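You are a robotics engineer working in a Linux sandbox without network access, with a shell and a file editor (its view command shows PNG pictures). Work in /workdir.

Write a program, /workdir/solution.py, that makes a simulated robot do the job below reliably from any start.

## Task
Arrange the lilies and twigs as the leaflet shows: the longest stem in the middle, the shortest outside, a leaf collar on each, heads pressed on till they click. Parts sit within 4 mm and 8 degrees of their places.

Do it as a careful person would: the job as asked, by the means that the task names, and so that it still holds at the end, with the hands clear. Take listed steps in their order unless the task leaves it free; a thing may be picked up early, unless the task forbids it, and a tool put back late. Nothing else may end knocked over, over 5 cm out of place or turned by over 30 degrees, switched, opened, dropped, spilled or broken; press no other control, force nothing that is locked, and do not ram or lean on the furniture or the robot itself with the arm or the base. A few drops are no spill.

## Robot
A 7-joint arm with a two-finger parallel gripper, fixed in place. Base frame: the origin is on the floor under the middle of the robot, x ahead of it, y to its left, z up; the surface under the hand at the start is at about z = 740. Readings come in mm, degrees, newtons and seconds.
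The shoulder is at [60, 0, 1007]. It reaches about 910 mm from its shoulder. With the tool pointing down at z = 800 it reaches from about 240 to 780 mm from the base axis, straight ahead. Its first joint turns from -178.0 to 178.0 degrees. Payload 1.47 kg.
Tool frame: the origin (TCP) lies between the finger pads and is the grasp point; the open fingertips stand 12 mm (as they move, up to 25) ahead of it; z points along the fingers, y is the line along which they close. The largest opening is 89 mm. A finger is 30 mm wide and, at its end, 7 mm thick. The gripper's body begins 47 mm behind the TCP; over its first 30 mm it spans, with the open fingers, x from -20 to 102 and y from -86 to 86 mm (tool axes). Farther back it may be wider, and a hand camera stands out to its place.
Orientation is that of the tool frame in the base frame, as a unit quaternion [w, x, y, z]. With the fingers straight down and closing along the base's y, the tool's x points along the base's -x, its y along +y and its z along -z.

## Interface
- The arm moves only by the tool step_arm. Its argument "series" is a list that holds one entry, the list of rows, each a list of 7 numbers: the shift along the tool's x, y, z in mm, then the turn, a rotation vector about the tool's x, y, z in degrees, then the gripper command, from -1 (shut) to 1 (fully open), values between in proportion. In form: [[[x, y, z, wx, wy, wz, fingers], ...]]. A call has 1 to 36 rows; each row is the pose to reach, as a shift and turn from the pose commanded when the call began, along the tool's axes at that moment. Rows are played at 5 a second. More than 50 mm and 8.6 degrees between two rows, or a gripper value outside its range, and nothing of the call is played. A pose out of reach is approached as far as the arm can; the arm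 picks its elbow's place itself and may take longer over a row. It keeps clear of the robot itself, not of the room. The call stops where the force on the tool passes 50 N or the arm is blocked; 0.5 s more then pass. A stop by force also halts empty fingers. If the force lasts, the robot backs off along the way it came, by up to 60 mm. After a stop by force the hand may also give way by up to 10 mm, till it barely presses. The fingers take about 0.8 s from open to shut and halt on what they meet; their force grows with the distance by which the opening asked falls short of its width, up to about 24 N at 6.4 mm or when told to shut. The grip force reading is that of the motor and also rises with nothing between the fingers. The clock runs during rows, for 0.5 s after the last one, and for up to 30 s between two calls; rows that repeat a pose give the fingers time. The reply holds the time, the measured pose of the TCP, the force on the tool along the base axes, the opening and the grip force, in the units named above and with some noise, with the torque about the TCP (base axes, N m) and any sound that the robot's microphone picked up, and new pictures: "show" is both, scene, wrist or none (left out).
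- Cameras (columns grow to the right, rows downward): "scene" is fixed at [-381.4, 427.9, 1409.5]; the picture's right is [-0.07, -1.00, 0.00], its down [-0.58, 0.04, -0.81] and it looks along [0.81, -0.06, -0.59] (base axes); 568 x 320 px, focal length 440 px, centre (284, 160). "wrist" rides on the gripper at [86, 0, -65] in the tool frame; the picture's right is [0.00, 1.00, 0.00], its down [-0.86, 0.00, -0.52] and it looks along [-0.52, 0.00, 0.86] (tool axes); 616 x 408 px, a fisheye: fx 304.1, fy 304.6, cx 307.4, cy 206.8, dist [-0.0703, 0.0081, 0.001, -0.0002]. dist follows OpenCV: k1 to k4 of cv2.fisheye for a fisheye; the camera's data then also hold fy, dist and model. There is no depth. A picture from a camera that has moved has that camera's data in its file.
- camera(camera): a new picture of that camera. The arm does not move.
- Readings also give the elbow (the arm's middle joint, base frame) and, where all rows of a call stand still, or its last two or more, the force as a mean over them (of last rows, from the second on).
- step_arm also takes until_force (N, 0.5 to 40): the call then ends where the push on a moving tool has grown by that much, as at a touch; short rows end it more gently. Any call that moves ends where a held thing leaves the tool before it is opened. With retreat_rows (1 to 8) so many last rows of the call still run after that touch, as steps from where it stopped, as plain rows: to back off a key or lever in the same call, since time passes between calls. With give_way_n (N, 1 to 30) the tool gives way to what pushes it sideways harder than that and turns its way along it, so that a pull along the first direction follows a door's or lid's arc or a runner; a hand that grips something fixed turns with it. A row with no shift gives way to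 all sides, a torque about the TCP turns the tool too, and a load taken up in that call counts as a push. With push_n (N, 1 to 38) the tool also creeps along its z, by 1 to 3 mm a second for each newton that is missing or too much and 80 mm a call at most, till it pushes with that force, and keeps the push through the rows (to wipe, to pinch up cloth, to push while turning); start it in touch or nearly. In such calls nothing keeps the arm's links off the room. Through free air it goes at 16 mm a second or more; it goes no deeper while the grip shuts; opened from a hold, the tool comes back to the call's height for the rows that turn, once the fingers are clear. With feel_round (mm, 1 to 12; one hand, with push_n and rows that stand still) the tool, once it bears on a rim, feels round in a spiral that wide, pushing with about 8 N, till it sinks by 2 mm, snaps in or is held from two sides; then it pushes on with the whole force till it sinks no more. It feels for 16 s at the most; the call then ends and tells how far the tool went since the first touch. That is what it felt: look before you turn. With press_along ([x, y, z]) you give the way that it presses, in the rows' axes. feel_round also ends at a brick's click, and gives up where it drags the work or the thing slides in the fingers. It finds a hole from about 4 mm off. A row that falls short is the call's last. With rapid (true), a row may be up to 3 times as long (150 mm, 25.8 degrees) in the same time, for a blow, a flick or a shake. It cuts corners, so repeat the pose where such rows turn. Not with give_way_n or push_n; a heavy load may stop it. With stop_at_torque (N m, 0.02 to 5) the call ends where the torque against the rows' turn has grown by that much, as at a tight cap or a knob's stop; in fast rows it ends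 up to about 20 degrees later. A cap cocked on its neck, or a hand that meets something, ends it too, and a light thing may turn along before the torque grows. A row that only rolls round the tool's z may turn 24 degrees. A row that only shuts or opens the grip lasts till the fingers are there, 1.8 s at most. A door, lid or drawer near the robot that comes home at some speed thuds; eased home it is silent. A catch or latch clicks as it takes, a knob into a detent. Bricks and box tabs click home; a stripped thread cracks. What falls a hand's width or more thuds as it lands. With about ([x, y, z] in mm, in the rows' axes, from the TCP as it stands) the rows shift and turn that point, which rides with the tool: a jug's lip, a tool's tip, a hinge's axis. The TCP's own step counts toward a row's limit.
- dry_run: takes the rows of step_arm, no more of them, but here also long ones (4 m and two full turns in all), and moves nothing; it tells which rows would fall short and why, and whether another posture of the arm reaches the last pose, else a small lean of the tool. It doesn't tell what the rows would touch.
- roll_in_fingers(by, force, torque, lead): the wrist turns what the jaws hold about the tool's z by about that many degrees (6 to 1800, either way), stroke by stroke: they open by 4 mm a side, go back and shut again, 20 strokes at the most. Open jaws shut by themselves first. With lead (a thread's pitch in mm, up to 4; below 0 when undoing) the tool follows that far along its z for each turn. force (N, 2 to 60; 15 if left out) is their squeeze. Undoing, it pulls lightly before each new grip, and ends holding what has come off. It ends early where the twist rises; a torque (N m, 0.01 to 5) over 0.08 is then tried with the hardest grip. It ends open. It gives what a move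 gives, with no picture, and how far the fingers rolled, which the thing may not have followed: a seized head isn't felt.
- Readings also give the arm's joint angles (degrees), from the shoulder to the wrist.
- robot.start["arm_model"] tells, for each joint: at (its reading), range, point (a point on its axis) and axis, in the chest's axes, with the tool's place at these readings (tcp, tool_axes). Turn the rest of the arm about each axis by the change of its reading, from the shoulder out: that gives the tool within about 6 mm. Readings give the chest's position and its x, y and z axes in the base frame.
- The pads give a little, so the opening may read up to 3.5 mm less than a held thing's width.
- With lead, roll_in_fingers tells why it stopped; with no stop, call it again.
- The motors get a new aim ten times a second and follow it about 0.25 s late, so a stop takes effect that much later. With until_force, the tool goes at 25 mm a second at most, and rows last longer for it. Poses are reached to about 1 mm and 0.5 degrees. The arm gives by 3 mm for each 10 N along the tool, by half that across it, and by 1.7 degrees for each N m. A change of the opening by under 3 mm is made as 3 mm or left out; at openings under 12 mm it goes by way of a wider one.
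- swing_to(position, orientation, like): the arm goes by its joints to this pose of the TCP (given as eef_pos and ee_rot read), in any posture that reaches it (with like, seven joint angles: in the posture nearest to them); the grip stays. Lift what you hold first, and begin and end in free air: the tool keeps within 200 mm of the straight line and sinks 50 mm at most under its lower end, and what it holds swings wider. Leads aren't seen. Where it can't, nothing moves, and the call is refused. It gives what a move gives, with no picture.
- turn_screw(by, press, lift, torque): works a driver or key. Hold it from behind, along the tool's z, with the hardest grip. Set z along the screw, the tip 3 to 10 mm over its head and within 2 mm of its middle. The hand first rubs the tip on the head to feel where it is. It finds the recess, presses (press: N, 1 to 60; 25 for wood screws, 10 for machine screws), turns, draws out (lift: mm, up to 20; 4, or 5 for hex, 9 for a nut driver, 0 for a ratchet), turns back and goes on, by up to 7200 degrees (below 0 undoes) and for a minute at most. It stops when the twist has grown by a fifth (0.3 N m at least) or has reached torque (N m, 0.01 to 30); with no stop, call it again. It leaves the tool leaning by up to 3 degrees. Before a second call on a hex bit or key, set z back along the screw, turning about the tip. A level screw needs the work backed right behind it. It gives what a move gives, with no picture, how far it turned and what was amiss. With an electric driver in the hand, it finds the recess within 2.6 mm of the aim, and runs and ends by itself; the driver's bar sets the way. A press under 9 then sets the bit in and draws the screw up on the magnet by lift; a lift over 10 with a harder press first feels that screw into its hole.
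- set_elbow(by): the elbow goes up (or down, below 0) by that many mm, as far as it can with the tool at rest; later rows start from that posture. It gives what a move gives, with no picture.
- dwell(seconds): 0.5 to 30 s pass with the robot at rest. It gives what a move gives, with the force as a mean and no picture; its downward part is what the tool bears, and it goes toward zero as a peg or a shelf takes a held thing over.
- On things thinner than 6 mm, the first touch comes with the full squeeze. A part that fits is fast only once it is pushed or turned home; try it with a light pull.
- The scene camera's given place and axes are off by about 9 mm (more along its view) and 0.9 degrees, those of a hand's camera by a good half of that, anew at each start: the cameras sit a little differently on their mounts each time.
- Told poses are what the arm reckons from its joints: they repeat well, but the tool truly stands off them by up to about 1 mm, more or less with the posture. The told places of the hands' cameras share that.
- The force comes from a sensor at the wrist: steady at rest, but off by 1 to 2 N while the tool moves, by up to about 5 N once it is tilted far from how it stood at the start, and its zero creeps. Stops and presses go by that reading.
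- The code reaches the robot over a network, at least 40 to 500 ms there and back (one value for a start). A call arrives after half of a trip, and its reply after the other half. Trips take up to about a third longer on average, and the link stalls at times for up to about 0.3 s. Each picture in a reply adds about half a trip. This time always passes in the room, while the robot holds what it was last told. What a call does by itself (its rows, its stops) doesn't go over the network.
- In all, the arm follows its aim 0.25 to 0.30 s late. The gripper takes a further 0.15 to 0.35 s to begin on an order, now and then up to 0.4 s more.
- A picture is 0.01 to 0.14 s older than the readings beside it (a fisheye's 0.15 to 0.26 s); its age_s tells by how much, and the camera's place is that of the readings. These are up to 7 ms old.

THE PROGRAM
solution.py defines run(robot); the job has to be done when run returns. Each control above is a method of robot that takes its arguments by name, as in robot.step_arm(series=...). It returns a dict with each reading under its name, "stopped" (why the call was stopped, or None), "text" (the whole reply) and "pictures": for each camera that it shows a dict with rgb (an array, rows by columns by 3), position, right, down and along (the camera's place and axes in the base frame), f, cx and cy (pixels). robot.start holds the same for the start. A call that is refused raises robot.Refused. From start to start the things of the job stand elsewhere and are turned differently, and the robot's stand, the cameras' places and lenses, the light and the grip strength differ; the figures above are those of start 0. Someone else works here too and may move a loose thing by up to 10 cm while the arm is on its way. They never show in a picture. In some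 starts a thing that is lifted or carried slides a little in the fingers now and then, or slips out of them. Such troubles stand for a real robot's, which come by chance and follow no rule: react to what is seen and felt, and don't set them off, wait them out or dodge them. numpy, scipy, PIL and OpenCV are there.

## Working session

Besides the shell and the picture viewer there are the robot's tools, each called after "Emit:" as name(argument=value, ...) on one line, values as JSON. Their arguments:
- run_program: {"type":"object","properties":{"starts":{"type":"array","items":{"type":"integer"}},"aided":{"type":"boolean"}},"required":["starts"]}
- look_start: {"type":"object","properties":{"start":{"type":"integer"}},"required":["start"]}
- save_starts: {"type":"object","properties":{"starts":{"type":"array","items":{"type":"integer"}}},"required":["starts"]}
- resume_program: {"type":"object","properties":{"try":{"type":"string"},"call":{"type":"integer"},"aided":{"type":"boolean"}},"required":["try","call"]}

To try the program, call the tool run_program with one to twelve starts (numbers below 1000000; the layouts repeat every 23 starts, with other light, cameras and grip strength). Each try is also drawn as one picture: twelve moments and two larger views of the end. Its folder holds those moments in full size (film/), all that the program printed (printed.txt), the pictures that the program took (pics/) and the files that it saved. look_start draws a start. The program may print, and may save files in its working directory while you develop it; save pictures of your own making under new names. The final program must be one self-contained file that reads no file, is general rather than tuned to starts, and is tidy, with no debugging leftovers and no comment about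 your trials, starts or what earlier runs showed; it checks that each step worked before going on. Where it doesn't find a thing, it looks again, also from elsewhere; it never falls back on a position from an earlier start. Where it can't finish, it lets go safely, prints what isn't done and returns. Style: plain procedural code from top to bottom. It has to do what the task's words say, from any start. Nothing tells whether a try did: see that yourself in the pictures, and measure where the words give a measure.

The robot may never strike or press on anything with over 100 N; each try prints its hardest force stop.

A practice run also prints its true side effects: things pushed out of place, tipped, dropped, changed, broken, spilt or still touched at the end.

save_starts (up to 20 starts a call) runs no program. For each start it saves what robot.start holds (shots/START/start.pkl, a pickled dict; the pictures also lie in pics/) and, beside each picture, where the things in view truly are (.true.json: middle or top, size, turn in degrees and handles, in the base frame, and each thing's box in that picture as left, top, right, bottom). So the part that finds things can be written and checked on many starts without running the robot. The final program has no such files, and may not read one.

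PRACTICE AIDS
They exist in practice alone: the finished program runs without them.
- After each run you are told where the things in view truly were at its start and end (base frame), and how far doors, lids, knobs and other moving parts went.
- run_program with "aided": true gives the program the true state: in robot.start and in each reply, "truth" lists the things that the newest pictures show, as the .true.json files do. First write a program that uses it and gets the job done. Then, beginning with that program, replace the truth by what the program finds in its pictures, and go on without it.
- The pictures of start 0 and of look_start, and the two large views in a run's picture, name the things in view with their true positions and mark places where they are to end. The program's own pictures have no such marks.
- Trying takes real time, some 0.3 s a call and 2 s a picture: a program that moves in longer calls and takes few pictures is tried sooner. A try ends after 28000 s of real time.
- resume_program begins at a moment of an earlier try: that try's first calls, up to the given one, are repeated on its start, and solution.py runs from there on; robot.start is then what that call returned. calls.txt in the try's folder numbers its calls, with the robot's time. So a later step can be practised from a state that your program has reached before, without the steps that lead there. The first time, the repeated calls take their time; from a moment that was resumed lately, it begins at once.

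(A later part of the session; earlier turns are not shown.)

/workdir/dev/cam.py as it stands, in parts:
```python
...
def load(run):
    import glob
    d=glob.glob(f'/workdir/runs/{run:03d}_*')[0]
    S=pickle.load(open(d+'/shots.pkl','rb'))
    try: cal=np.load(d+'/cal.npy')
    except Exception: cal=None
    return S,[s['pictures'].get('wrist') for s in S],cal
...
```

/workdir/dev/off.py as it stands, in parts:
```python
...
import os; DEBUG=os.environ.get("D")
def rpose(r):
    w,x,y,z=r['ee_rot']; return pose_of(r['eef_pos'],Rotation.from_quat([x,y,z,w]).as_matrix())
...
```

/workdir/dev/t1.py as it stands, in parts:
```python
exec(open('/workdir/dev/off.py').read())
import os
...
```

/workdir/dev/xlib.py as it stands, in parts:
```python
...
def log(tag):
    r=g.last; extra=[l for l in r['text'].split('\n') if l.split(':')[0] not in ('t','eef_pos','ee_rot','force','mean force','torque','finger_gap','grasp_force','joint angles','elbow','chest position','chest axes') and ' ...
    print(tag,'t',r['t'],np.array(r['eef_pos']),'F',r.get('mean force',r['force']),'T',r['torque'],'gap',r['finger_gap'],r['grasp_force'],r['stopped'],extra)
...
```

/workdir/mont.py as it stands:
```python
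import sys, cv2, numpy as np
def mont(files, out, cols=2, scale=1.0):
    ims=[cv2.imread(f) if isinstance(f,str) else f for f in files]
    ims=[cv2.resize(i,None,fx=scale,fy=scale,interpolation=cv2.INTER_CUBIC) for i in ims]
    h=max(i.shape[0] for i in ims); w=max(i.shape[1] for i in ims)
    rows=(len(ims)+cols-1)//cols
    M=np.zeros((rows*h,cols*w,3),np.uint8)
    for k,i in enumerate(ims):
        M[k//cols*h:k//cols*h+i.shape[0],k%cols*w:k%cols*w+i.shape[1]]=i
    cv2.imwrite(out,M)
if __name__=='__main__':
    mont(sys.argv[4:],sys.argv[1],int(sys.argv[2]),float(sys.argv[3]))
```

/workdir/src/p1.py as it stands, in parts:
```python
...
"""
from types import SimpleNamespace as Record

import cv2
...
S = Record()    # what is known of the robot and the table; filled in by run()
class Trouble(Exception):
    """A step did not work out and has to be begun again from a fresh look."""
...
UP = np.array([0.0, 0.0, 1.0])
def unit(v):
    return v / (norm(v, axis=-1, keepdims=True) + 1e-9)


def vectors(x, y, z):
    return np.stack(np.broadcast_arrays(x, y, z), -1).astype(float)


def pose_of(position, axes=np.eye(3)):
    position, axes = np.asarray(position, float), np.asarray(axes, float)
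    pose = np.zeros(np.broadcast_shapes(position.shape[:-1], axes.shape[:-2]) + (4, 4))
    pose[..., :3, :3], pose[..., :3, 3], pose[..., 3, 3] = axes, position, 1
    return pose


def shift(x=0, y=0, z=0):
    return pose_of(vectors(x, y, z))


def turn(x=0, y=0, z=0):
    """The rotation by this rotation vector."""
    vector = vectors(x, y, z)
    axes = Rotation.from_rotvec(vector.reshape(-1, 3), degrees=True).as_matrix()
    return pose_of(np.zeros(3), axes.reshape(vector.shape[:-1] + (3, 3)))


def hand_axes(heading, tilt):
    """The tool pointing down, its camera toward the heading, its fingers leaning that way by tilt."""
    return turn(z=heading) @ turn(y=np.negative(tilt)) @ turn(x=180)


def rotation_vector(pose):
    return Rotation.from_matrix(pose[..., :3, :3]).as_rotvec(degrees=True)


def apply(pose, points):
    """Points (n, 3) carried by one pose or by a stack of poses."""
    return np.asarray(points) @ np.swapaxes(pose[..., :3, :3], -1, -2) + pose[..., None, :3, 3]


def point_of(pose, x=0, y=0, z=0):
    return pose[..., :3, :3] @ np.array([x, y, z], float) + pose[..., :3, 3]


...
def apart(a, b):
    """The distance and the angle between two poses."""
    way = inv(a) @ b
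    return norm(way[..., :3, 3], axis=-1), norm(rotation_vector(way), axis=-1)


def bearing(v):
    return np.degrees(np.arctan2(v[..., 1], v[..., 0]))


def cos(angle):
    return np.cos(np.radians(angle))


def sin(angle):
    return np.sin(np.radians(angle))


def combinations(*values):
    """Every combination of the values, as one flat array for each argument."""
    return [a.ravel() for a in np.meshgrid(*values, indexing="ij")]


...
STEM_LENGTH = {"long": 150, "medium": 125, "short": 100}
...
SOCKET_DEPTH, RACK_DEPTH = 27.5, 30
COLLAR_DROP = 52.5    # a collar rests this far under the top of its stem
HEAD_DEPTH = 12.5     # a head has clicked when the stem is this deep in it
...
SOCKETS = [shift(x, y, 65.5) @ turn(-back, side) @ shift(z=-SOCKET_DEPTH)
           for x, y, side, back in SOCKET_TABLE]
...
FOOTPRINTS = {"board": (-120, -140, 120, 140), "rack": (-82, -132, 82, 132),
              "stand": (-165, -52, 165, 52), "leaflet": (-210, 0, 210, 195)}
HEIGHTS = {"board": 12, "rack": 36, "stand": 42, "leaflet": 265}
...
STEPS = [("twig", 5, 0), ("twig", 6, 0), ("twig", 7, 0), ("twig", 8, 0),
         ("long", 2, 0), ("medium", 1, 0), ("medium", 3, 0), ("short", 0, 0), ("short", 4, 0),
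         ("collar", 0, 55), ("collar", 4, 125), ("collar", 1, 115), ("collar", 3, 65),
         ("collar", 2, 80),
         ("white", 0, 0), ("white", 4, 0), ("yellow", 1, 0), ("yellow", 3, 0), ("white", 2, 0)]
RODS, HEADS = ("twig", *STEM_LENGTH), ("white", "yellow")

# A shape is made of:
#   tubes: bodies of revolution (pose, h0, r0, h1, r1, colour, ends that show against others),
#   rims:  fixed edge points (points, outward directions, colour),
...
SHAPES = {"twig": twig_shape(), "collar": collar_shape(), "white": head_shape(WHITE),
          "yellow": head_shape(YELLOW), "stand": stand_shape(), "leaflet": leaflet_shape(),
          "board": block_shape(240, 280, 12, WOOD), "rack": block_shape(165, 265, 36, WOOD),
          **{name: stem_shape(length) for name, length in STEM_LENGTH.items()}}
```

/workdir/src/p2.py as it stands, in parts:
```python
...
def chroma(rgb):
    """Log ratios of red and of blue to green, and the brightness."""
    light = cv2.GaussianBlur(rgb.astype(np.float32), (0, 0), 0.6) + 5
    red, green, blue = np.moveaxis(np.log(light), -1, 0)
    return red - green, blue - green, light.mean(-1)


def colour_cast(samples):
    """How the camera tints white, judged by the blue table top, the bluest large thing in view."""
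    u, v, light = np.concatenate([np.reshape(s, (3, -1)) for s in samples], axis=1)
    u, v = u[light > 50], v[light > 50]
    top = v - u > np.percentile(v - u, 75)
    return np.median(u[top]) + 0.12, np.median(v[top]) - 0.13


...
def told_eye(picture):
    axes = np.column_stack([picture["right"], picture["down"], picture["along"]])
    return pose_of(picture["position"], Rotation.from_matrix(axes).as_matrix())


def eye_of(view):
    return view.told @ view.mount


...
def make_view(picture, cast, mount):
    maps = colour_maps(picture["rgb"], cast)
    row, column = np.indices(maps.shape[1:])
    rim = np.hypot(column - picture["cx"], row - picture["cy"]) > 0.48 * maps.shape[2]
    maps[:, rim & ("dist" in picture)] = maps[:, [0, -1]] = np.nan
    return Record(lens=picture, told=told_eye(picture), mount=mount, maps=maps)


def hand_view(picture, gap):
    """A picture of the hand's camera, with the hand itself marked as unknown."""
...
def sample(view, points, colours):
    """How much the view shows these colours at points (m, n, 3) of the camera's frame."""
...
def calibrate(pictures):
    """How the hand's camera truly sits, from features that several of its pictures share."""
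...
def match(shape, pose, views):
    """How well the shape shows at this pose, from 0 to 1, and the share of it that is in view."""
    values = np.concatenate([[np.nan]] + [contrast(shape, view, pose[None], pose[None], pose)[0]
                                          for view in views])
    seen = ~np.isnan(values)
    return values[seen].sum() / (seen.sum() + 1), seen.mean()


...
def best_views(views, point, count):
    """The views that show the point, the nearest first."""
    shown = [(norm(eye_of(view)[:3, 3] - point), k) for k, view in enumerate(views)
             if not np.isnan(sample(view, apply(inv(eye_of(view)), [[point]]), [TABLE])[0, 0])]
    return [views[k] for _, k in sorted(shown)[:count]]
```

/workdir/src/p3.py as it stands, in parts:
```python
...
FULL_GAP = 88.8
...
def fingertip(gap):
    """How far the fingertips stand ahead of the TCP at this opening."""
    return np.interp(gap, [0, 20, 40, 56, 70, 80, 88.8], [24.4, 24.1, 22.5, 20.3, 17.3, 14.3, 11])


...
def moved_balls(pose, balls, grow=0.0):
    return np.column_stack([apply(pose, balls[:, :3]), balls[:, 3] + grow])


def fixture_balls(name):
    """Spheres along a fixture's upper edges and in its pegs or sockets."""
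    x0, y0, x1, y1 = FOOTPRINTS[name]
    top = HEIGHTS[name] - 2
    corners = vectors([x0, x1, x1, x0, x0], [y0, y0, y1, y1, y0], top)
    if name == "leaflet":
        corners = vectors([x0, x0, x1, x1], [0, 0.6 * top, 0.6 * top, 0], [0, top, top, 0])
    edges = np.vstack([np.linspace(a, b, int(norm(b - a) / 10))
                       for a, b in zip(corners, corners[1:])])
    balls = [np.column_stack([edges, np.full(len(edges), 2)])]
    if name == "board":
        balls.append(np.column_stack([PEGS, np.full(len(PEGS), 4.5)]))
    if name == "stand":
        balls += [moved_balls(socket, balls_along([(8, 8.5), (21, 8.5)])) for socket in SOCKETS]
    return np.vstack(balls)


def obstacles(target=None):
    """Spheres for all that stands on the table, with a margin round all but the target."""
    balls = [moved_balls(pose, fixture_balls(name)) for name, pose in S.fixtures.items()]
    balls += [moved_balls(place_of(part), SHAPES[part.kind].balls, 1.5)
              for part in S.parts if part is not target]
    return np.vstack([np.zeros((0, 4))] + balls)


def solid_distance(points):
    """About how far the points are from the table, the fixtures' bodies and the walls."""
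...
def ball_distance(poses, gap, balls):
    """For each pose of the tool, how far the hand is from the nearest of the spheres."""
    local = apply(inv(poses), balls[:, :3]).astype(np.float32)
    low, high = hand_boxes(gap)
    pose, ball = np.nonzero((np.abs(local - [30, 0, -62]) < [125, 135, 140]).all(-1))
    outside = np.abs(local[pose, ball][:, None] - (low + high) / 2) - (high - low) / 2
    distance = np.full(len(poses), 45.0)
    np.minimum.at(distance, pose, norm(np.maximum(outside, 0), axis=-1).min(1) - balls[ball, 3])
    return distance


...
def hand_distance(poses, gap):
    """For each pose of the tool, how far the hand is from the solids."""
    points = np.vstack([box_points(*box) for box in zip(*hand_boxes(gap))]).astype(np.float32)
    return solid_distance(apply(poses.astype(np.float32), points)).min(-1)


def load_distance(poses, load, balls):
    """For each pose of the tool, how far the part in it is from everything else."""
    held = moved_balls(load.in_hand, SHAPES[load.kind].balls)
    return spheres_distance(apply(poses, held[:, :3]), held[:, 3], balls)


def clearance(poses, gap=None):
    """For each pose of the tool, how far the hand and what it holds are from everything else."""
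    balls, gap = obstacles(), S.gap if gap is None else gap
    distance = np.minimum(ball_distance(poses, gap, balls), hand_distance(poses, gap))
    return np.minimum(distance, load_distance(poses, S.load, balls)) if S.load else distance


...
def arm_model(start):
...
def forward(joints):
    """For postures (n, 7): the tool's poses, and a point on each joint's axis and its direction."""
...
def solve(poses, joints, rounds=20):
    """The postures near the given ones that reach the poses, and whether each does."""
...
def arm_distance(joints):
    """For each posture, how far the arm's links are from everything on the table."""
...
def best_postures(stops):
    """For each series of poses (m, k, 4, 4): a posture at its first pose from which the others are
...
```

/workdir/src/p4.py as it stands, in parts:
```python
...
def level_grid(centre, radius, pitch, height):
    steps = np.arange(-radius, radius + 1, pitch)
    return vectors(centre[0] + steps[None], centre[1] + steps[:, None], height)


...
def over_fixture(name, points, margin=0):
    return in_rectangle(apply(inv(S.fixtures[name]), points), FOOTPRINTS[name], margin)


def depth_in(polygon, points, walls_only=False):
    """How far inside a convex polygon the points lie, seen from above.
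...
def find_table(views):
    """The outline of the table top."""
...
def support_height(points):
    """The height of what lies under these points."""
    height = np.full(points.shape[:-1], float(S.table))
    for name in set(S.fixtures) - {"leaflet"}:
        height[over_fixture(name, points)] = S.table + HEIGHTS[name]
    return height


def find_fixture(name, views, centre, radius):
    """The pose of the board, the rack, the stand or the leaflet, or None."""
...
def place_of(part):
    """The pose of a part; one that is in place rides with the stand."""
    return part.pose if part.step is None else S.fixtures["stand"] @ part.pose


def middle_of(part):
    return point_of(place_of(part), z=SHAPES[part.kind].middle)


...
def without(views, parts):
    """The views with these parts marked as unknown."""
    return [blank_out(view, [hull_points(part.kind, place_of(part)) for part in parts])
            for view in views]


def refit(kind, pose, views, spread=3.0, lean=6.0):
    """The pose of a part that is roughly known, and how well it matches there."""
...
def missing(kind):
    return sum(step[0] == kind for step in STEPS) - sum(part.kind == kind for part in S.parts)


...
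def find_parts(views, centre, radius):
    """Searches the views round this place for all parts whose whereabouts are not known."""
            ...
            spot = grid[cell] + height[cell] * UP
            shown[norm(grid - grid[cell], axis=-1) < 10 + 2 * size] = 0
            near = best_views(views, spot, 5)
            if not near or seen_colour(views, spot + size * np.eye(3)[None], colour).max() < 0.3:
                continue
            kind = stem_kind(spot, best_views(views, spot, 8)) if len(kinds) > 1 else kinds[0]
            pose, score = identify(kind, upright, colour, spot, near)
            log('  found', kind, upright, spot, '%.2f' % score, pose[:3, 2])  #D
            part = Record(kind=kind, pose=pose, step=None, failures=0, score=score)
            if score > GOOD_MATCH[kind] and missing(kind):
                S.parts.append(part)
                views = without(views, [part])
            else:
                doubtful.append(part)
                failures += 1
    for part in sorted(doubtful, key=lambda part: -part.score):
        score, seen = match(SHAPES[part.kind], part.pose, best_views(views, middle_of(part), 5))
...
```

```bash
cd /workdir; cat > src/p5.py <<'E'


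# ---------------------------------------------------------------- moving

def tool_pose():
    w, x, y, z = S.reading["ee_rot"]
    return pose_of(S.reading["eef_pos"], Rotation.from_quat([x, y, z, w]).as_matrix())


def posture():
    return np.array(S.reading["joint angles"], float)


def note(reply):
    """Takes in the readings of a reply, and notices when the fingers have lost their part."""
    S.reading, S.gap = reply, reply["finger_gap"]
    S.clicked |= any(line.startswith("heard") and ("snap" in line or "click" in line)
                     for line in reply["text"].splitlines())
    log_reply(reply)  #D
    if S.load and (S.gap < 0.6 * S.load.grasp.width or "left" in (reply["stopped"] or "")):
        kind, S.load = S.load.kind, None
        S.last_seen.append(tool_pose()[:3, 3])
        raise Trouble(f"the {NAMES[kind]} slipped out of the fingers")


def play(step, pace=30, rest=0, **options):
    """Moves on from the commanded pose by this step in the tool's frame, pace mm in each row."""
    way = np.r_[step[:3, 3], rotation_vector(step)]
    count = min(int(max(norm(way[:3]), 5 * norm(way[3:])) / pace) + 1, 36 - rest)
    shares = np.minimum(np.arange(1, count + rest + 1) / count, 1)
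    rows = [[*(share * way).tolist(), float(2 * S.order / FULL_GAP - 1)] for share in shares]
    note(S.robot.step_arm(series=[rows], **options))


def go(goal, pace=30, rest=1, **options):
    """Goes straight to the goal through free air."""
    play(inv(tool_pose()) @ goal, pace, rest, **options)
    if S.reading["stopped"] or apart(tool_pose(), goal)[0] > 8:
        raise Trouble("the arm did not get where it was sent")


def feel_toward(goal, force, pace=3):
    """Goes gently toward the goal; tells whether it got there without meeting anything."""
    play(inv(tool_pose()) @ goal, pace, until_force=force)
    return not S.reading["stopped"]


def set_fingers(gap):
    S.order = gap
    play(np.eye(4), rest=3)


def straight_way(poses, joints, margin):
    """The posture at the end of a way that is free and within reach, or None."""
    if clearance(poses).min() < margin:
        return None
    for pose in poses[::-5][::-1]:
        after, reached = solve(pose[None], joints, 8)
        if not reached[0] or np.abs(after[0] - joints).max() > 35:
            return None
        joints = after[0]
    return joints if arm_distance(joints[None])[0] > 3 else None


def exits(pose, joints):
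    """Straight ways from a pose out into free air: their lengths, corners and last postures."""
    margin, ways = min(clearance(pose[None])[0] - 1.5, 5), []
    inward = -unit(pose[:3, 3] * [1, 1, 0])
    for back in (0, 50):
        corner = pose @ shift(z=-back)
        start = straight_way(line(pose, corner), joints, margin)
        for slant in (0, 0.7) if start is not None else ():
            here, reached = corner, start
            for rise in (0, 40, 90, 150, 220, 300):
                end = pose_of(rise * (UP + slant * inward)) @ corner
                here, reached = end, straight_way(line(here, end), reached, margin)
                if reached is None:
                    break
                if (rise or not slant) and clearance(end[None])[0] > 20:
                    ways.append((back + rise * (1 + slant), [corner] * bool(back) + [end], reached))
    return ways


def swing_is_free(start, end):
    joints = np.linspace(start, end, int(np.abs(end - start).max() / 2.5) + 2)
    for sample_every in (6, 1):
        tools = forward(joints[::sample_every])[0]
        if (clearance(tools).min() < 15 or arm_distance(joints[::sample_every]).min() < 15
                or norm(tools[:, :2, 3], axis=1).min() < 190):
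            return False
    return True


def swing(pose, joints):
    """Goes by the joints to a pose, in pieces short enough to keep to the way that was checked."""
    start = posture()
    stages = np.linspace(start, joints, int(np.abs(joints - start).max() / 75) + 2)[1:]
    for stage, like in zip([*forward(stages)[0][:-1], pose], stages):
        x, y, z, w = Rotation.from_matrix(stage[:3, :3]).as_quat().tolist()
        note(S.robot.swing_to(position=stage[:3, 3].tolist(), orientation=[w, x, y, z],
                              like=like.tolist()))
        if S.reading["stopped"]:
            raise Trouble("the arm was stopped on its way")


def route(goal, joints):
    """Rises as little as is needed, swings over and comes down at the goal, if there is a way."""
    ways_in = exits(goal, joints)
    pairs = sorted(((out, back) for out in exits(tool_pose(), posture()) for back in ways_in),
                   key=lambda pair: pair[0][0] + pair[1][0])
    for (_, out, start), (_, back, end) in pairs[:150]:
        if swing_is_free(start, end):
            for pose in out:
                if apart(tool_pose(), pose)[0] > 1:
                    go(pose, rest=0)
            try:
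                swing(back[-1], end)
            except S.robot.Refused as refusal:
                log('refused', refusal, posture(), end)  #D
                return False
            for pose in [*back[-2::-1], goal]:
                if apart(tool_pose(), pose)[0] > 3:
                    go(pose, rest=0)
            return True
    return False


def travel(goal, joints):
    """Brings the tool to the goal in about this posture, clear of all that is known."""
    here = tool_pose()
    distance, angle = apart(here, goal)
    if distance < 150 and angle < 45:
        margin = min(clearance(np.array([here, goal])).min() - 1.5, 5)
        reached = straight_way(line(here, goal), posture(), margin)
        if reached is not None and np.abs(reached - joints).max() < 60:
            return go(goal, rest=0) if distance + angle > 2 else None
    if route(goal, joints):
        return None
    for heading in (bearing(here[:3, 3]), bearing(unit(here[:3, 3]) + unit(goal[:3, 3])),
                    bearing(goal[:3, 3])):
        hub = turn(z=heading) @ shift(450, 0, S.table + 480) @ hand_axes(0, 0)
        hub_joints, cost = best_postures(hub[None, None])
        if np.isfinite(cost[0]) and route(hub, hub_joints[0]) and route(goal, joints):
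            return None
    raise Trouble("there is no free way to the next place")


def back_away():
    """Draws the hand back from whatever it is near."""
    here = tool_pose()
    ends = [here @ shift(z=-45), shift(z=45) @ here, shift(z=30) @ here @ shift(z=-30)]
    feel_toward(max(ends, key=lambda end: clearance(line(here, end)[1:]).clip(None, 8).mean()), 10, 5)


# ---------------------------------------------------------------- looking

def picture_at(pose):
    go(pose, rest=2, show="wrist")
    return S.reading["pictures"]["wrist"]


def look(pose):
    view = hand_view(picture_at(pose), S.gap)
    log_view(view)  #D
    return view


def look_twice(pose, base=32):
    """Views from the left and the right of a pose, as far apart as there is room for."""
    views, margin = [], min(clearance(pose[None])[0] - 1.5, 5)
    for side in (1, -1):
        here = tool_pose()
        for across, rise, back in ((1, 0, 0), (1, 30, 0), (1, 0, 30), (0.6, 0, 0), (0.5, 50, 0), (0, 0, 0)):
            trial = shift(z=rise) @ pose @ shift(0, side * across * base, -back)
            way = np.vstack([line(here, trial), line(trial, pose)])
            if not across or straight_way(way, posture(), margin) is not None:
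                views.append(look(trial))
                break
    return views


def facing(point, heading, tilt, distance):
    """The tool's poses from which the camera has the point in the middle of its picture."""
    sight = S.camera[:3, 3] + np.multiply.outer(distance, S.camera[:3, 2])
    return pose_of(point) @ hand_axes(heading, tilt) @ pose_of(-sight)


def visit(poses, costs):
    """Travels to the best of these poses that is free and within reach; None if there is none."""
    free = np.nonzero(clearance(poses) > 25)[0]
    free = free[np.argsort(costs[free])[:40]]
    if not len(free):
        return None
    joints, effort = best_postures(poses[free, None])
    for k in np.argsort(effort + costs[free])[:2]:
        if np.isfinite(effort[k]):
            try:
                travel(poses[free[k]], joints[k])
                return poses[free[k]]
            except Trouble:
                if S.reading["stopped"]:
                    raise
    return None


def look_around(point, distance, headings=(0,), tilt=20):
    """Pairs of views of a place, from about this far and from about these sides."""
    views = []
    for heading in headings:
        swerve, lean, farther = combinations([0, -25, 25, -50, 50], [0, -18, 18, 36], [0, 60, 130, 220])
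        pose = visit(facing(point, bearing(point) + heading + swerve, tilt + lean, distance + farther),
                     0.4 * np.abs(swerve) + 0.6 * np.abs(lean) + 0.3 * farther)
        if pose is not None:
            views += look_twice(pose, distance / 5)
    return views


def ring_pictures(offset):
    """Pictures looking down from two arcs over the table."""
    pictures = []
    for radius, pitch, inset, order in ((400, 34, 20, 1), (640, 24, 130, -1)):
        angles = np.arange(-120, 121, 5.0)
        angles = angles[depth_in(S.outline, radius * vectors(cos(angles), sin(angles), 0)) > inset]
        if not len(angles):
            continue
        angles = np.linspace(angles[0], angles[-1], int(np.ceil(np.ptp(angles) / pitch)) + 1)
        for angle in angles[::order] + offset * pitch:
            tilt = np.array([31, 20, 8, 42, 20])
            axes = hand_axes(angle, tilt) @ shift(*-S.camera[:3, 3])
            eyes = turn(z=angle) @ shift(radius - np.array([0, 0, 0, 0, 60]), 0, S.table + 450)
            pose = visit(pose_of(eyes[:, :3, 3]) @ axes, np.abs(tilt - 31.0) + [0, 0, 0, 0, 30])
            if pose is not None:
                pictures.append(picture_at(pose))
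    return pictures


def outline_from_scene(picture):
    """A first outline of the table, from the fixed camera."""
    near = level_grid(tool_pose()[:3, 3], 300, 10, S.table).reshape(-1, 3)
    view = make_view(picture, (0, 0), np.eye(4))
    view.maps = np.array(chroma(picture["rgb"]), np.float32)
    tints = sample(view, apply(inv(eye_of(view)), np.repeat(near[:, None], 3, 1)), [0, 1, 2])
    return find_table([make_view(picture, colour_cast([tints[np.isfinite(tints).all(1)].T]), np.eye(4))])


def find_fixtures(views):
    for name in FOOTPRINTS:
        pose = find_fixture(name, views, (500, 0), 800)
        if pose is not None:
            S.fixtures[name] = pose


def first_survey():
    """Learns the hand's camera, the table, the fixtures and the parts."""
    S.outline = outline_from_scene(S.robot.start["pictures"]["scene"])
    pictures = []
    for offset in (0, 0.4, -0.3):
        pictures += ring_pictures(offset)
        S.cast = colour_cast([np.array(chroma(p["rgb"]))[:, :250:3, 60:-60:3] for p in pictures])
        S.mount = calibrate(pictures)
        views = [hand_view(picture, S.gap) for picture in pictures]
        S.outline = find_table(views)
        find_fixtures(views)
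        if len(S.fixtures) == len(FOOTPRINTS):
            break
    else:
        raise Trouble("the " + " and the ".join(set(FOOTPRINTS) - set(S.fixtures)) + " cannot be found")
    centre = S.fixtures["stand"][:3, 3]
    for heading, tilt in ((-70, 10), (0, 15), (70, 10)):
        swerve, distance = combinations([0, -20, 20], [390, 450, 520])
        pose = visit(facing(centre, bearing(centre) + heading + swerve, tilt, distance),
                     np.abs(swerve) + 0.2 * distance)
        if pose is not None:
            pictures.append(picture_at(pose))
    S.mount = calibrate(pictures)
    views = [hand_view(picture, S.gap) for picture in pictures]
    stand = fit(SHAPES["stand"], S.fixtures["stand"], views, (2, 2, 4, 0, 0, 1))
    if abs(stand[2, 3] - S.table) > 4:
        S.table = stand[2, 3]
    find_fixtures(views)
    find_parts(views, np.array([450, 0, 0]), 950)
    S.floor = S.table
    log_world()  #D


def shows(views, point):
    """The views that have the point near, in the picture and not behind a fixture."""
    return [view for view in best_views(views, point, len(views))
            if norm(eye_of(view)[:3, 3] - point) < 520
            and solid_distance(np.linspace(point + 10 * UP, eye_of(view)[:3, 3], 40)).min() > 0]


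def is_gone(part, views):
    """Whether the views show plainly that the part is not where it was."""
    shape, pose = SHAPES[part.kind], place_of(part)
    views = shows(views, middle_of(part))[:4]
    if len(views) < 2 or max(match(shape, pose, [view])[0] for view in views) > 0.3:
        return False
    views = without(views, [other for other in S.parts if other is not part])
    return match(shape, pose, views)[1] > 0.45 and refit(part.kind, pose, views, 2, 4)[1] < 0.27


def check_fixtures(views):
    """Finds again any fixture that the views show to have been moved."""
    for name in ("stand", "rack", "board"):
        before = S.fixtures[name]
        near = shows(views, point_of(before, z=HEIGHTS[name]))
        score, seen = match(SHAPES[name], before, near)
        if seen < 0.4 or score > 0.3:
            continue
        log('fixture doubt', name, score, seen)  #D
        after = find_fixture(name, look_around(before[:3, 3], 430, (0, 50)), before[:3, 3], 150)
        if after is not None and apart(before, after)[0] > 4:
            carried = [part for part in S.parts if part.step is None
                       and over_fixture(name, middle_of(part)[None])[0]]
            for part in carried:
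                part.pose = after @ inv(before) @ part.pose
            S.fixtures[name] = after
            raise Trouble(f"the {name} has been moved")


def review(views, centre, radius=170):
    """Brings what is known of the loose parts round a place up to date."""
    for part in [part for part in S.parts if part.step is None]:
        distance = norm((middle_of(part) - centre)[:2])
        if distance < radius and is_gone(part, views):
            log('gone', part.kind, middle_of(part))  #D
            S.parts = [other for other in S.parts if other is not part]
            S.last_seen.append(middle_of(part))
    if any(map(missing, NAMES)):
        find_parts(views, centre, radius + 40)


def search(kind):
    """Looks for a part whose whereabouts are not known: where one was lost, then all over."""
    while S.last_seen and missing(kind):
        point = np.r_[S.last_seen.pop()[:2], S.table + 20]
        for distance, headings, radius in ((330, (0,), 200), (420, (-55, 55), 330)):
            if missing(kind):
                review(look_around(point, distance, headings), point, radius)
    for offset in (0.4, 0, -0.3):
        if missing(kind):
            views = [hand_view(picture, S.gap) for picture in ring_pictures(offset)]
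            review(views, np.array([450, 0, 0]), 950)
E
cat > src/p6.py <<'E'


# ---------------------------------------------------------------- choosing grasps and places

def grasp_table(part):
    """Rows of: height on the axis, heading, tilt, roll, that point's x and z in the tool, width,
    opening, how far the grasp may be raised off the table, and cost."""
    def tip_crossing(tilt):
        return np.sign(tilt) * min(0, 15 - 32 * sin(abs(tilt)))

    kind, rows = part.kind, []
    if kind in RODS and part.pose[2, 2] < 0.7:
        length, up = 2 * SHAPES[kind].middle, bearing(part.pose[2, :3])
        heights = [49] if kind == "twig" else [h for h in (length - 25, length - 75) if h > 45]
        for height, tilt, swerve in product(heights, (-100, -90, -80, 80, 90, 100), (0, -10, 10)):
            rows.append((height, up + 180 * (tilt > 0) + swerve, tilt, 0, 0, 17, 6, 20, 6,
                         abs(swerve) + 10 * (tilt > 0)))
    elif kind == "twig":
        for pair, tilt, side in product(range(3), (0, 12, 24, 35, 45, 55, -12, -24, -35), (90, -90)):
            rows.append((182 - 17 * pair, 131.25 - 137.5 * pair + side, tilt, 0, tip_crossing(tilt),
                         24.4, 6.7, 30, 0, 0.8 * abs(tilt) + 10 * pair))
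    elif kind in STEM_LENGTH:
        for heading, tilt in product(range(0, 360, 15), (0, 15, 30, 45, -15, -30)):
            rows.append((STEM_LENGTH[kind] - 34, heading, tilt, 0, tip_crossing(tilt), 24.4, 6, 24, 0,
                         0.8 * abs(tilt)))
    elif kind == "collar":
        for heading, tilt, roll in product((0, 180), range(-45, 46, 15), (0, -15, 15, -30, 30)):
            inset = min(15, 3.5 / (np.tan(np.radians(abs(tilt))) + 1e-6))
            crossing = np.sign(tilt) * (inset / cos(tilt) - 15)
            rows.append((1.3 + 3.5 * bool(tilt), heading, tilt, roll, crossing, 24.4, 14, 25,
                         4 + abs(roll) / 4.5, 0.7 * abs(tilt) + 1.2 * abs(roll)))
        for heading, tilt, x in product((90, -90), range(-180, 180, 15), (0, -9, 9)):
            rows.append((28.3, heading, tilt, 0, x, 3, 83.5, FULL_GAP, 5, 60 + abs(x)))
    else:
        for heading, tilt in product(range(0, 360, 30), (-25, -35, -45, -55, -65, -75, -90, -105, -12,
                                                         0, 20, 40, 60, 75, 90, 105, 120)):
            across_tips = heading % 60 == 30
            rows.append((61.5, heading, tilt, 0, 0, 12 if across_tips else 6, 56 if across_tips else 49.6,
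                         68 if across_tips else 62, 4, 0.5 * abs(tilt + 40) + 10 * (not across_tips)))
        for heading, tilt, x in product(range(0, 360, 30), range(-165, 181, 30), (0, -9, 9)):
            rows.append((9, heading, tilt, 0, x, 17, 13.6, 25, 4, 90))
    return np.array(rows, float)


def crowding(distance):
    """The cost of coming this near to something; infinite where it would be touched."""
    return np.where(distance > 0.3, 60 / (1 + np.maximum(distance, 0)), np.inf)


def sweep_distance(poses, gap, balls):
    """For each series of poses (m, k, 4, 4), the hand's least distance from the spheres;
    below zero where it would meet a solid."""
    flat = poses.reshape(-1, 4, 4)
    distance = np.where(hand_distance(flat, gap) > 0.5, ball_distance(flat, gap, balls), -1)
    return distance.reshape(len(poses), -1).min(1)


def feasible_grasps(part):
    """The grasps by which the part can be taken as it lies, the cheapest first."""
    table, own = grasp_table(part), SHAPES[part.kind].balls
    height, heading, tilt, roll, x, z, width, opening, slack, cost = table.T
    square = shift(z=height) @ hand_axes(heading, tilt) @ shift(-x, 0, -z)
    tools = part.pose @ shift(z=height) @ turn(x=roll) @ shift(z=-height) @ square
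    others, lift, cost = obstacles(part), np.zeros(len(table)), cost.copy()
    cost[(tools[:, 2, 2] > -0.3)] = np.inf
    for shut, wide in set(zip(width, opening)):
        group = np.nonzero((width == shut) & np.isfinite(cost))[0]
        corners = np.vstack([vectors(*combinations([-15, 15], [-gap / 2 - 6.5, gap / 2 + 6.5],
                                                   [fingertip(gap)])) for gap in (shut, wide)])
        tips = apply(tools[group], corners)
        lift[group] = np.maximum(0, 1.3 + (support_height(tips) - tips[..., 2]).max(1, initial=-9))
        cost[group[lift[group] > slack[group] + 1e-3]] = np.inf
        cost[group[ball_distance(square[group], shut + 1, own) < -1.5]] = np.inf
        group = group[np.isfinite(cost[group])]
        if len(group):
            tools[group] = shift(z=lift[group]) @ tools[group]
            way_in = tools[group, None] @ shift(z=-np.array([0, 8, 18, 30, 45, 70]))
            way_up = shift(z=np.array([0, 15, 35, 60])) @ tools[group, None]
            target = moved_balls(part.pose, own, -1)
            cost[group] += crowding(np.minimum.reduce([
                sweep_distance(way_in, wide, np.vstack([others, target])),
                sweep_distance(way_up, shut, others),
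                sweep_distance(tools[group, None], (shut + wide) / 2, others)]))
    chosen = np.argsort(cost)[:min(90, np.isfinite(cost).sum())]
    if not len(chosen):
        return []
    tools = tools[chosen]
    joints, effort = best_postures(np.stack([tools @ shift(z=-70), tools, shift(z=55) @ tools], 1))
    grasps = []
    for k, tool, q, total in zip(chosen, tools, joints, effort + cost[chosen] + 2 * lift[chosen]):
        upright = shift(z=height[k] + lift[k]) @ turn(x=-roll[k]) @ shift(z=-height[k] - lift[k])
        grasps.append(Record(tool=tool, joints=q, cost=total, width=width[k], opening=opening[k],
                             in_hand=inv(upright @ inv(part.pose) @ tool),
                             pivot=shift(z=height[k]) @ turn(z=heading[k]),
                             style=(height[k], tilt[k], x[k], z[k], round(lift[k] / 3))))
    log_grasps(part, table, cost, grasps, chosen)  #D
    return sorted((grasp for grasp in grasps if np.isfinite(grasp.cost)), key=lambda g: g.cost)


def stem_in(socket):
    return next((part for part in S.parts if part.step is not None and part.kind in RODS
                 and STEPS[part.step][1] == socket), None)


def nominal_pose(step):
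    """Where the part of this step belongs, on its stem as that stands or in its socket."""
    kind, socket, direction = STEPS[step]
    stand = S.fixtures["stand"]
    if kind in RODS:
        return stand @ S.sockets[socket]
    stem = stem_in(socket)
    top = place_of(stem) @ shift(z=STEM_LENGTH[stem.kind])
    along = (inv(top) @ stand @ turn(z=direction))[:3, 0]
    return top @ turn(z=bearing(along)) @ shift(z=-COLLAR_DROP if kind == "collar" else -HEAD_DEPTH)


def places_for(step):
    """The poses at which the part of this step may be let go.

    way is the direction from which it comes in, and entry how far along that it first engages."""
    kind = STEPS[step][0]
    if kind in RODS:
        spin, short = combinations(np.arange(0, 360, 15), [0, 13])
        entry, cost = SOCKET_DEPTH - short, 3.0 * short
    elif kind == "collar":
        spin, short = combinations([0, 180], [0, 10, 22, 36])
        entry, cost = COLLAR_DROP - short, 2.0 * short
    else:
        spin, short = combinations(np.arange(0, 360, 15), [0])
        entry, cost = HEAD_DEPTH - short, 70.0 * (spin % 60 > 0)
    poses = nominal_pose(step) @ shift(z=short) @ turn(z=spin)
    return Record(poses=poses, way=poses[0, :3, 2], entry=entry, cost=cost)


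def resting_places(part):
    """Poses on free spots of the table, from which a head or a collar is easy to take."""
    grid = level_grid((400, 0), 700, 20, S.table).reshape(-1, 3)
    reach = norm(grid[:, :2], axis=1)
    grid = grid[(reach > 330) & (reach < 680) & (support_height(grid) == S.table)
                & ~over_fixture("leaflet", grid, 90) & (depth_in(S.outline, grid) > 70)]
    room = cKDTree(obstacles(part)[:, :2]).query(grid[:, :2])[0]
    merit = np.minimum(room, 130) - 0.03 * norm(grid - middle_of(part), axis=1)
    if part.kind == "collar":
        yaw, lean, spin = combinations([0, -35, 35, -70, 70], [0, -12, 12], [0, 180])
        rest = turn(z=yaw) @ shift(z=0.13 * np.abs(lean)) @ turn(x=lean) @ turn(z=spin)
    else:
        yaw, lean, spin = combinations([0, -50, 50, -100, 100], [0], np.arange(30, 390, 60))
        rest = turn(z=180 + yaw) @ shift(-30, 0, 6.5) @ turn(y=73.5) @ turn(z=spin)
    poses, costs = [], []
    while len(poses) < 3 and len(grid):
        spot, best = grid[merit.argmax()], merit.max()
        poses.append(pose_of(spot + UP) @ turn(z=bearing(spot)) @ rest)
        costs.append(130 - best + 0.2 * np.abs(yaw) + np.abs(lean))
        grid, merit = [values[norm(grid - spot, axis=1) > 120] for values in (grid, merit)]
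    if not poses:
        raise Trouble("there is no free spot on the table")
    costs = np.concatenate(costs)
    return Record(poses=np.vstack(poses), way=UP, entry=0 * costs, cost=costs)


def plan_put(part, grasp, in_hand, places):
    """The best of the places for a part that is held like this, or None."""
    tools, balls = places.poses @ inv(in_hand), obstacles(part)
    heights = np.outer(places.entry, [0, 0.25, 0.5, 0.75, 1, 1, 1]) + [0, 0, 0, 0, 0, 20, 45]
    way_in = pose_of(heights[..., None] * places.way) @ tools[:, None]
    cost = places.cost + 0.1 * apart(tool_pose(), tools)[1] * (
        norm(tools[:, :3, 3] - tool_pose()[:3, 3], axis=1) < 150)
    live = np.nonzero(tools[:, 2, 2] < 0.25)[0]
    if len(live):
        live = live[hand_distance(tools[live], grasp.opening) > 0.5]
    if not len(live):
        return None
    distance = np.minimum.reduce([
        sweep_distance(way_in[live], grasp.width, balls),
        sweep_distance(tools[live, None], grasp.opening, balls),
        load_distance(way_in[live, -1], Record(kind=part.kind, in_hand=in_hand), balls) + 2])
    ways_out = np.stack([tools[live, None] @ shift(z=-np.array([8, 18, 30, 45, 60])),
                         pose_of(np.outer([8, 18, 30, 45, 60], places.way)) @ tools[live, None]])
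    out = np.array([sweep_distance(way, grasp.opening, balls) for way in ways_out])
    cost = cost[live] + crowding(np.minimum(distance, out.max(0)))
    chosen = np.argsort(cost)[:min(16, np.isfinite(cost).sum())]
    if not len(chosen):
        return None
    joints, effort = best_postures(way_in[live[chosen]][:, [-1, 0]])
    best = np.argmin(effort + cost[chosen])
    if not np.isfinite(effort[best]):
        return None
    k, index = chosen[best], live[chosen[best]]
    return Record(pose=places.poses[index], way=places.way, entry=places.entry[index],
                  hover=way_in[index, -1], joints=joints[best], cost=effort[best] + cost[k],
                  along_tool=out[0, k] >= min(out[1, k], 4))


def plan_grasp(part, places, suits=None, previous=None):
    """The grasp that is best for both taking the part and putting it at one of the places."""
    grasps = [grasp for grasp in feasible_grasps(part) if not suits or suits(grasp)]
    for grasp in grasps:
        grasp.cost += 40 * part.tried.count(grasp.style)
        if previous is not None:
            grasp.cost += min(15, apart(previous.tool, grasp.tool)[1])
    puts, best, least = {}, None, np.inf
    for grasp in sorted(grasps, key=lambda g: g.cost):
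        if grasp.cost + min([np.inf] + list(puts.values())) * 0.5 > least and best or len(puts) > 25:
            break
        if grasp.style not in puts:
            plan = plan_put(part, grasp, grasp.in_hand, places)
            puts[grasp.style] = plan.cost if plan else np.inf
        if grasp.cost + puts[grasp.style] < least:
            best, least = grasp, grasp.cost + puts[grasp.style]
    log('plan', part.kind, middle_of(part), 'n', len(grasps), best and (np.array(best.style), best.width, '%.0f+%.0f' % (best.cost, least - best.cost), best.joints))  #D
    return best
E
python3 - <<'E'
p=open('/workdir/src/p1.py').read()
p=p.replace("from types import SimpleNamespace as Record\n","from functools import cache\nfrom itertools import product\nfrom types import SimpleNamespace as Record\n")
p=p.replace('''RODS, HEADS = ("twig", *STEM_LENGTH), ("white", "yellow")
''','''RODS, HEADS = ("twig", *STEM_LENGTH), ("white", "yellow")
NAMES = {"twig": "twig", **{kind: f"{kind} stem" for kind in STEM_LENGTH}, "collar": "leaf collar",
         **{kind: f"{kind} head" for kind in HEADS}}
''')
open('/workdir/src/p1.py','w').write(p)
p=open('/workdir/src/p3.py').read()
p=p.replace("def fixture_balls(name):","@cache\ndef fixture_balls(name):")
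p=p.replace("    distance = np.full(len(poses), 45.0)\n","    distance = np.full(len(poses), 45.0)\n")
open('/workdir/src/p3.py','w').write(p)
p=open('/workdir/src/p4.py').read()
p=p.replace("failures=0, score=score)","failures=0, tried=[], score=score)")
p=p.replace('''    return sum(step[0] == kind for step in STEPS) - sum(part.kind == kind for part in S.parts)''','''    known = S.parts + [S.load] * bool(S.load)
    return sum(step[0] == kind for step in STEPS) - sum(part.kind == kind for part in known)''')
open('/workdir/src/p4.py','w').write(p)
p=open('/workdir/dev/off.py').read()
p=p.replace('def rpose','def log(*a):\n    if DEBUG: print(*a)\ndef log_grasps(*a): pass\nS.load=None; S.floor=740\ndef rpose',1)
open('/workdir/dev/off.py','w').write(p)
E
cat > dev/t6.py <<'E'
exec(open('/workdir/dev/off.py').read())
from cam import start
def fake(s):
    st=start(s); S.arm=arm_model(st); S.reading=st; S.gap=88.8; S.table=740; S.camera=inv(rpose(st))@told_eye(st['pictures']['wrist'])
    S.fixtures,S.parts,S.outline=pickle.load(open(f'/workdir/dev/world{s}.pkl','rb')); S.sockets=list(SOCKETS)
    for p in S.parts: p.tried=[]
if __name__=='__main__':
  for s in map(int,sys.argv[1:]):
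    fake(s); out=[]; t=time.time()
    for step,(kind,sock,_) in enumerate(STEPS):
        c=sorted([p for p in S.parts if p.kind==kind and p.step is None],key=lambda p:norm(middle_of(p)[:2]))
        pl=places_for(step); suits=(lambda g:g.width>40 and -80<g.style[1]<-20) if kind in HEADS else (lambda g:g.width<20)
        for p in c:
            g=plan_grasp(p,pl,suits)
            if g: break
        if g:
            pp=plan_put(p,g,g.in_hand,pl); tag='%s%+d:%.0f+%.0f'%(kind[0],g.style[1],g.cost,pp.cost)
            if kind=='collar' and pp.entry<50: tag+='(e%.0f)'%pp.entry
        else:
            p=c[0]; g=plan_grasp(p,resting_places(p)) if kind not in RODS else None
            tag='%s:%s r%.0f'%(kind[0],'RELOC%+d w%.0f'%(g.style[1],g.width) if g else 'NONE!',norm(middle_of(p)[:2]))
        out.append(tag); p.pose=inv(S.fixtures['stand'])@nominal_pose(step); p.step=step
    print(s,' '.join(out),'t%.0f'%(time.time()-t),flush=True)
E
python3 dev/t6.py 0 2
```

```text
0 t+0:7+2 t+0:7+2 t-12:19+7 t-24:30+9 l+0:6+3 m+0:6+5 m+0:6+14 s+0:6+6 s+0:6+6 c-15:40+23 c-15:52+28 c+30:41+38 c-15:24+34 c:RELOC-15 w84 r688 w-55:26+9 w:RELOC-75 w14 r422 y-35:18+7 y-45:19+15 w:RELOC-105 w56 r832 t26
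2 t+0:8+3 t+0:8+2 t+0:8+2 t+0:8+2 l+0:6+3 m+0:17+4 m+0:6+5 s-15:18+13 s+0:6+5 c+15:30+91(e16) c-15:21+21 c+15:107+28 c+0:73+19 c:NONE! r628 w-65:43+96 w-35:19+4 y-45:20+9 y:NONE! r789 w:NONE! r887 t22
```

```bash
cd /workdir; export OMP_NUM_THREADS=1 OPENBLAS_NUM_THREADS=1; (python3 dev/t6.py 1 3 4 5 6 7 8 9 10 11 > v/o1.txt 2>&1 & python3 dev/t6.py 12 13 14 15 16 17 18 19 20 21 22 > v/o2.txt 2>&1; wait); cat v/o1.txt v/o2.txt | sed -E 's/ [tlms]\+0:[0-9]+\+[0-9]+//g'
```

```text
1 l-15:18+10 m-15:35+20 s-30:30+8 s-15:25+5 c+0:36+41 c-15:20+23 c+0:9+55 c+0:12+55 c-15:86+38(e42) w-45:18+9 w-75:34+11 y-75:108+35 y:RELOC-45 w14 r800 w-75:38+25 t27
3 t+12:18+3 c+0:65+19 c-15:31+19 c-15:82+19 c-15:56+19 c:NONE! r717 w-75:54+13 w:RELOC-105 w56 r796 y-35:20+7 y:RELOC-90 w56 r783 w:NONE! r852 t24
4 m-15:21+20 s-15:18+8 c-15:36+47 c+0:54+23 c+15:25+48 c+0:10+62 c+0:10+42 w-75:132+7 w-65:46+6 y-35:37+6 y-75:44+15 w-35:60+5 t23
5 l-15:18+12 m-30:31+35 s-15:20+55 c+15:46+144(e16) c+0:16+32 c+15:28+64 c+15:24+50 c-15:44+53(e42) w-75:32+11 w-35:18+6 y-65:41+19 y:RELOC-90 w56 r715 w-45:17+8 t21
6 t+12:19+2 t+24:40+5 c-15:19+24 c-15:22+24 c+0:22+48 c+30:32+23 c:NONE! r704 w-35:25+9 w:RELOC-75 w14 r583 y-65:40+15 y-35:20+8 w-45:21+11 t18
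7 m-15:18+10 s-15:18+10 c+0:50+42 c+0:8+33 c+15:61+38 c+0:75+44 c:NONE! r766 w-65:45+9 w-45:17+15 y-75:45+17 y:NONE! r808 w-45:18+7 t17
8 t+12:18+2 s-15:18+25 c+0:32+30 c-15:38+86 c+0:10+32 c-15:24+20 c:NONE! r558 w-75:31+12 w-45:16+5 y-75:45+17 y-45:17+5 w-25:26+4 t26
9 m-15:18+20 s-15:18+7 s-15:18+6 c+0:9+45 c-15:30+43 c+15:24+48 c+0:9+70 c+15:20+71 w-65:27+6 w-75:31+7 y-65:52+34 y:RELOC-75 w14 r446 w:NONE! r874 t27
10 t-24:29+3 t-24:32+3 t-35:50+4 s-15:20+4 c-15:33+18 c-15:24+27 c-15:51+20 c-15:21+18 c+0:10+28 w-25:104+10 w-65:31+5 y-75:53+21 y-45:18+4 w-45:25+5 t21
11 m-15:28+9 s-15:20+7 c-15:38+24 c-15:29+23 c-15:26+39 c+30:64+38 c+0:9+29 w-45:31+8 w-45:18+9 y-35:23+6 y:NONE! r790 w-45:21+10 t23
12 t+24:40+2 t+24:29+2 t+24:39+3 c+0:32+33 c+0:11+39 c+0:9+51 c+0:45+22 c+0:11+27 w-45:45+8 w-65:75+9 y-65:28+13 y:RELOC-75 w14 r487 w-45:20+7 t27
13 l-15:18+5 m-30:33+5 m-15:18+23 s-30:30+5 s-30:30+32 c-15:21+21 c+0:21+132 c+0:10+31 c-15:20+52 c+30:60+27 w-65:39+10 w-65:52+14 y-75:82+20 y:NONE! r818 w-65:32+10 t30
14 t+12:18+2 t+24:40+2 t+24:36+3 t+35:49+5 c-15:21+23 c-15:22+23 c+15:24+44 c+45:49+66 c+0:10+28 w-45:19+9 w-75:33+13 y-35:21+7 y-75:48+18 w-35:24+4 t24
15 l-30:30+9 m-30:50+8 m-30:30+34 s-30:47+4 s-30:38+26 c-45:56+25 c+0:26+85 c+30:43+75 c-15:96+91 c+15:52+45(e42) w-75:33+9 w-75:40+10 y-35:19+5 y-35:20+8 w:NONE! r544 t17
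16 t-12:19+2 t-24:41+3 c-15:48+19 c+0:18+31 c-15:96+19 c-15:22+18 c+0:18+29 w-45:25+8 w-45:20+8 y-45:19+8 y:RELOC-90 w56 r697 w-55:29+35 t16
17 t-24:29+2 t+24:39+3 t-24:41+2 t-35:51+6 c+0:30+31 c+0:10+30 c+15:35+21 c+0:9+31 c+30:54+92(e16) w-55:23+12 w-55:17+12 y:RELOC-65 w56 r420 y-65:27+109 w:RELOC-75 w56 r713 t19
18 t+24:29+2 s+15:18+9 c+0:75+37 c:RELOC+15 w84 r451 c-15:24+20 c+0:43+21 c:RELOC+15 w84 r842 w-55:27+5 w-55:40+13 y-55:23+6 y-55:17+13 w-75:30+14 t28
19 c-15:19+23 c-15:36+24 c+30:75+36 c+30:71+36 c:NONE! r675 w-35:48+9 w-45:16+10 y-55:22+13 y:RELOC-75 w14 r557 w:RELOC-105 w56 r760 t23
20 t+12:18+2 t+24:40+3 c-15:62+22 c+0:15+42 c+15:97+48 c+0:10+31 c+30:80+34 w-35:39+7 w-35:19+9 y-65:37+12 y:NONE! r804 w-55:27+22 t20
21 t+24:39+2 t+24:29+2 t+24:37+4 c-30:33+24 c+0:46+23 c+0:10+55 c-15:24+29 c:NONE! r458 w-75:48+14 w-65:56+8 y-35:21+7 y-65:62+46 w:NONE! r440 t20
22 t+12:19+3 c-15:32+31 c+0:12+33 c-15:20+29 c+0:14+55 c+15:22+19 w-35:38+10 w-55:27+9 y-45:22+11 y-55:21+12 w:RELOC-90 w56 r813 t20
```

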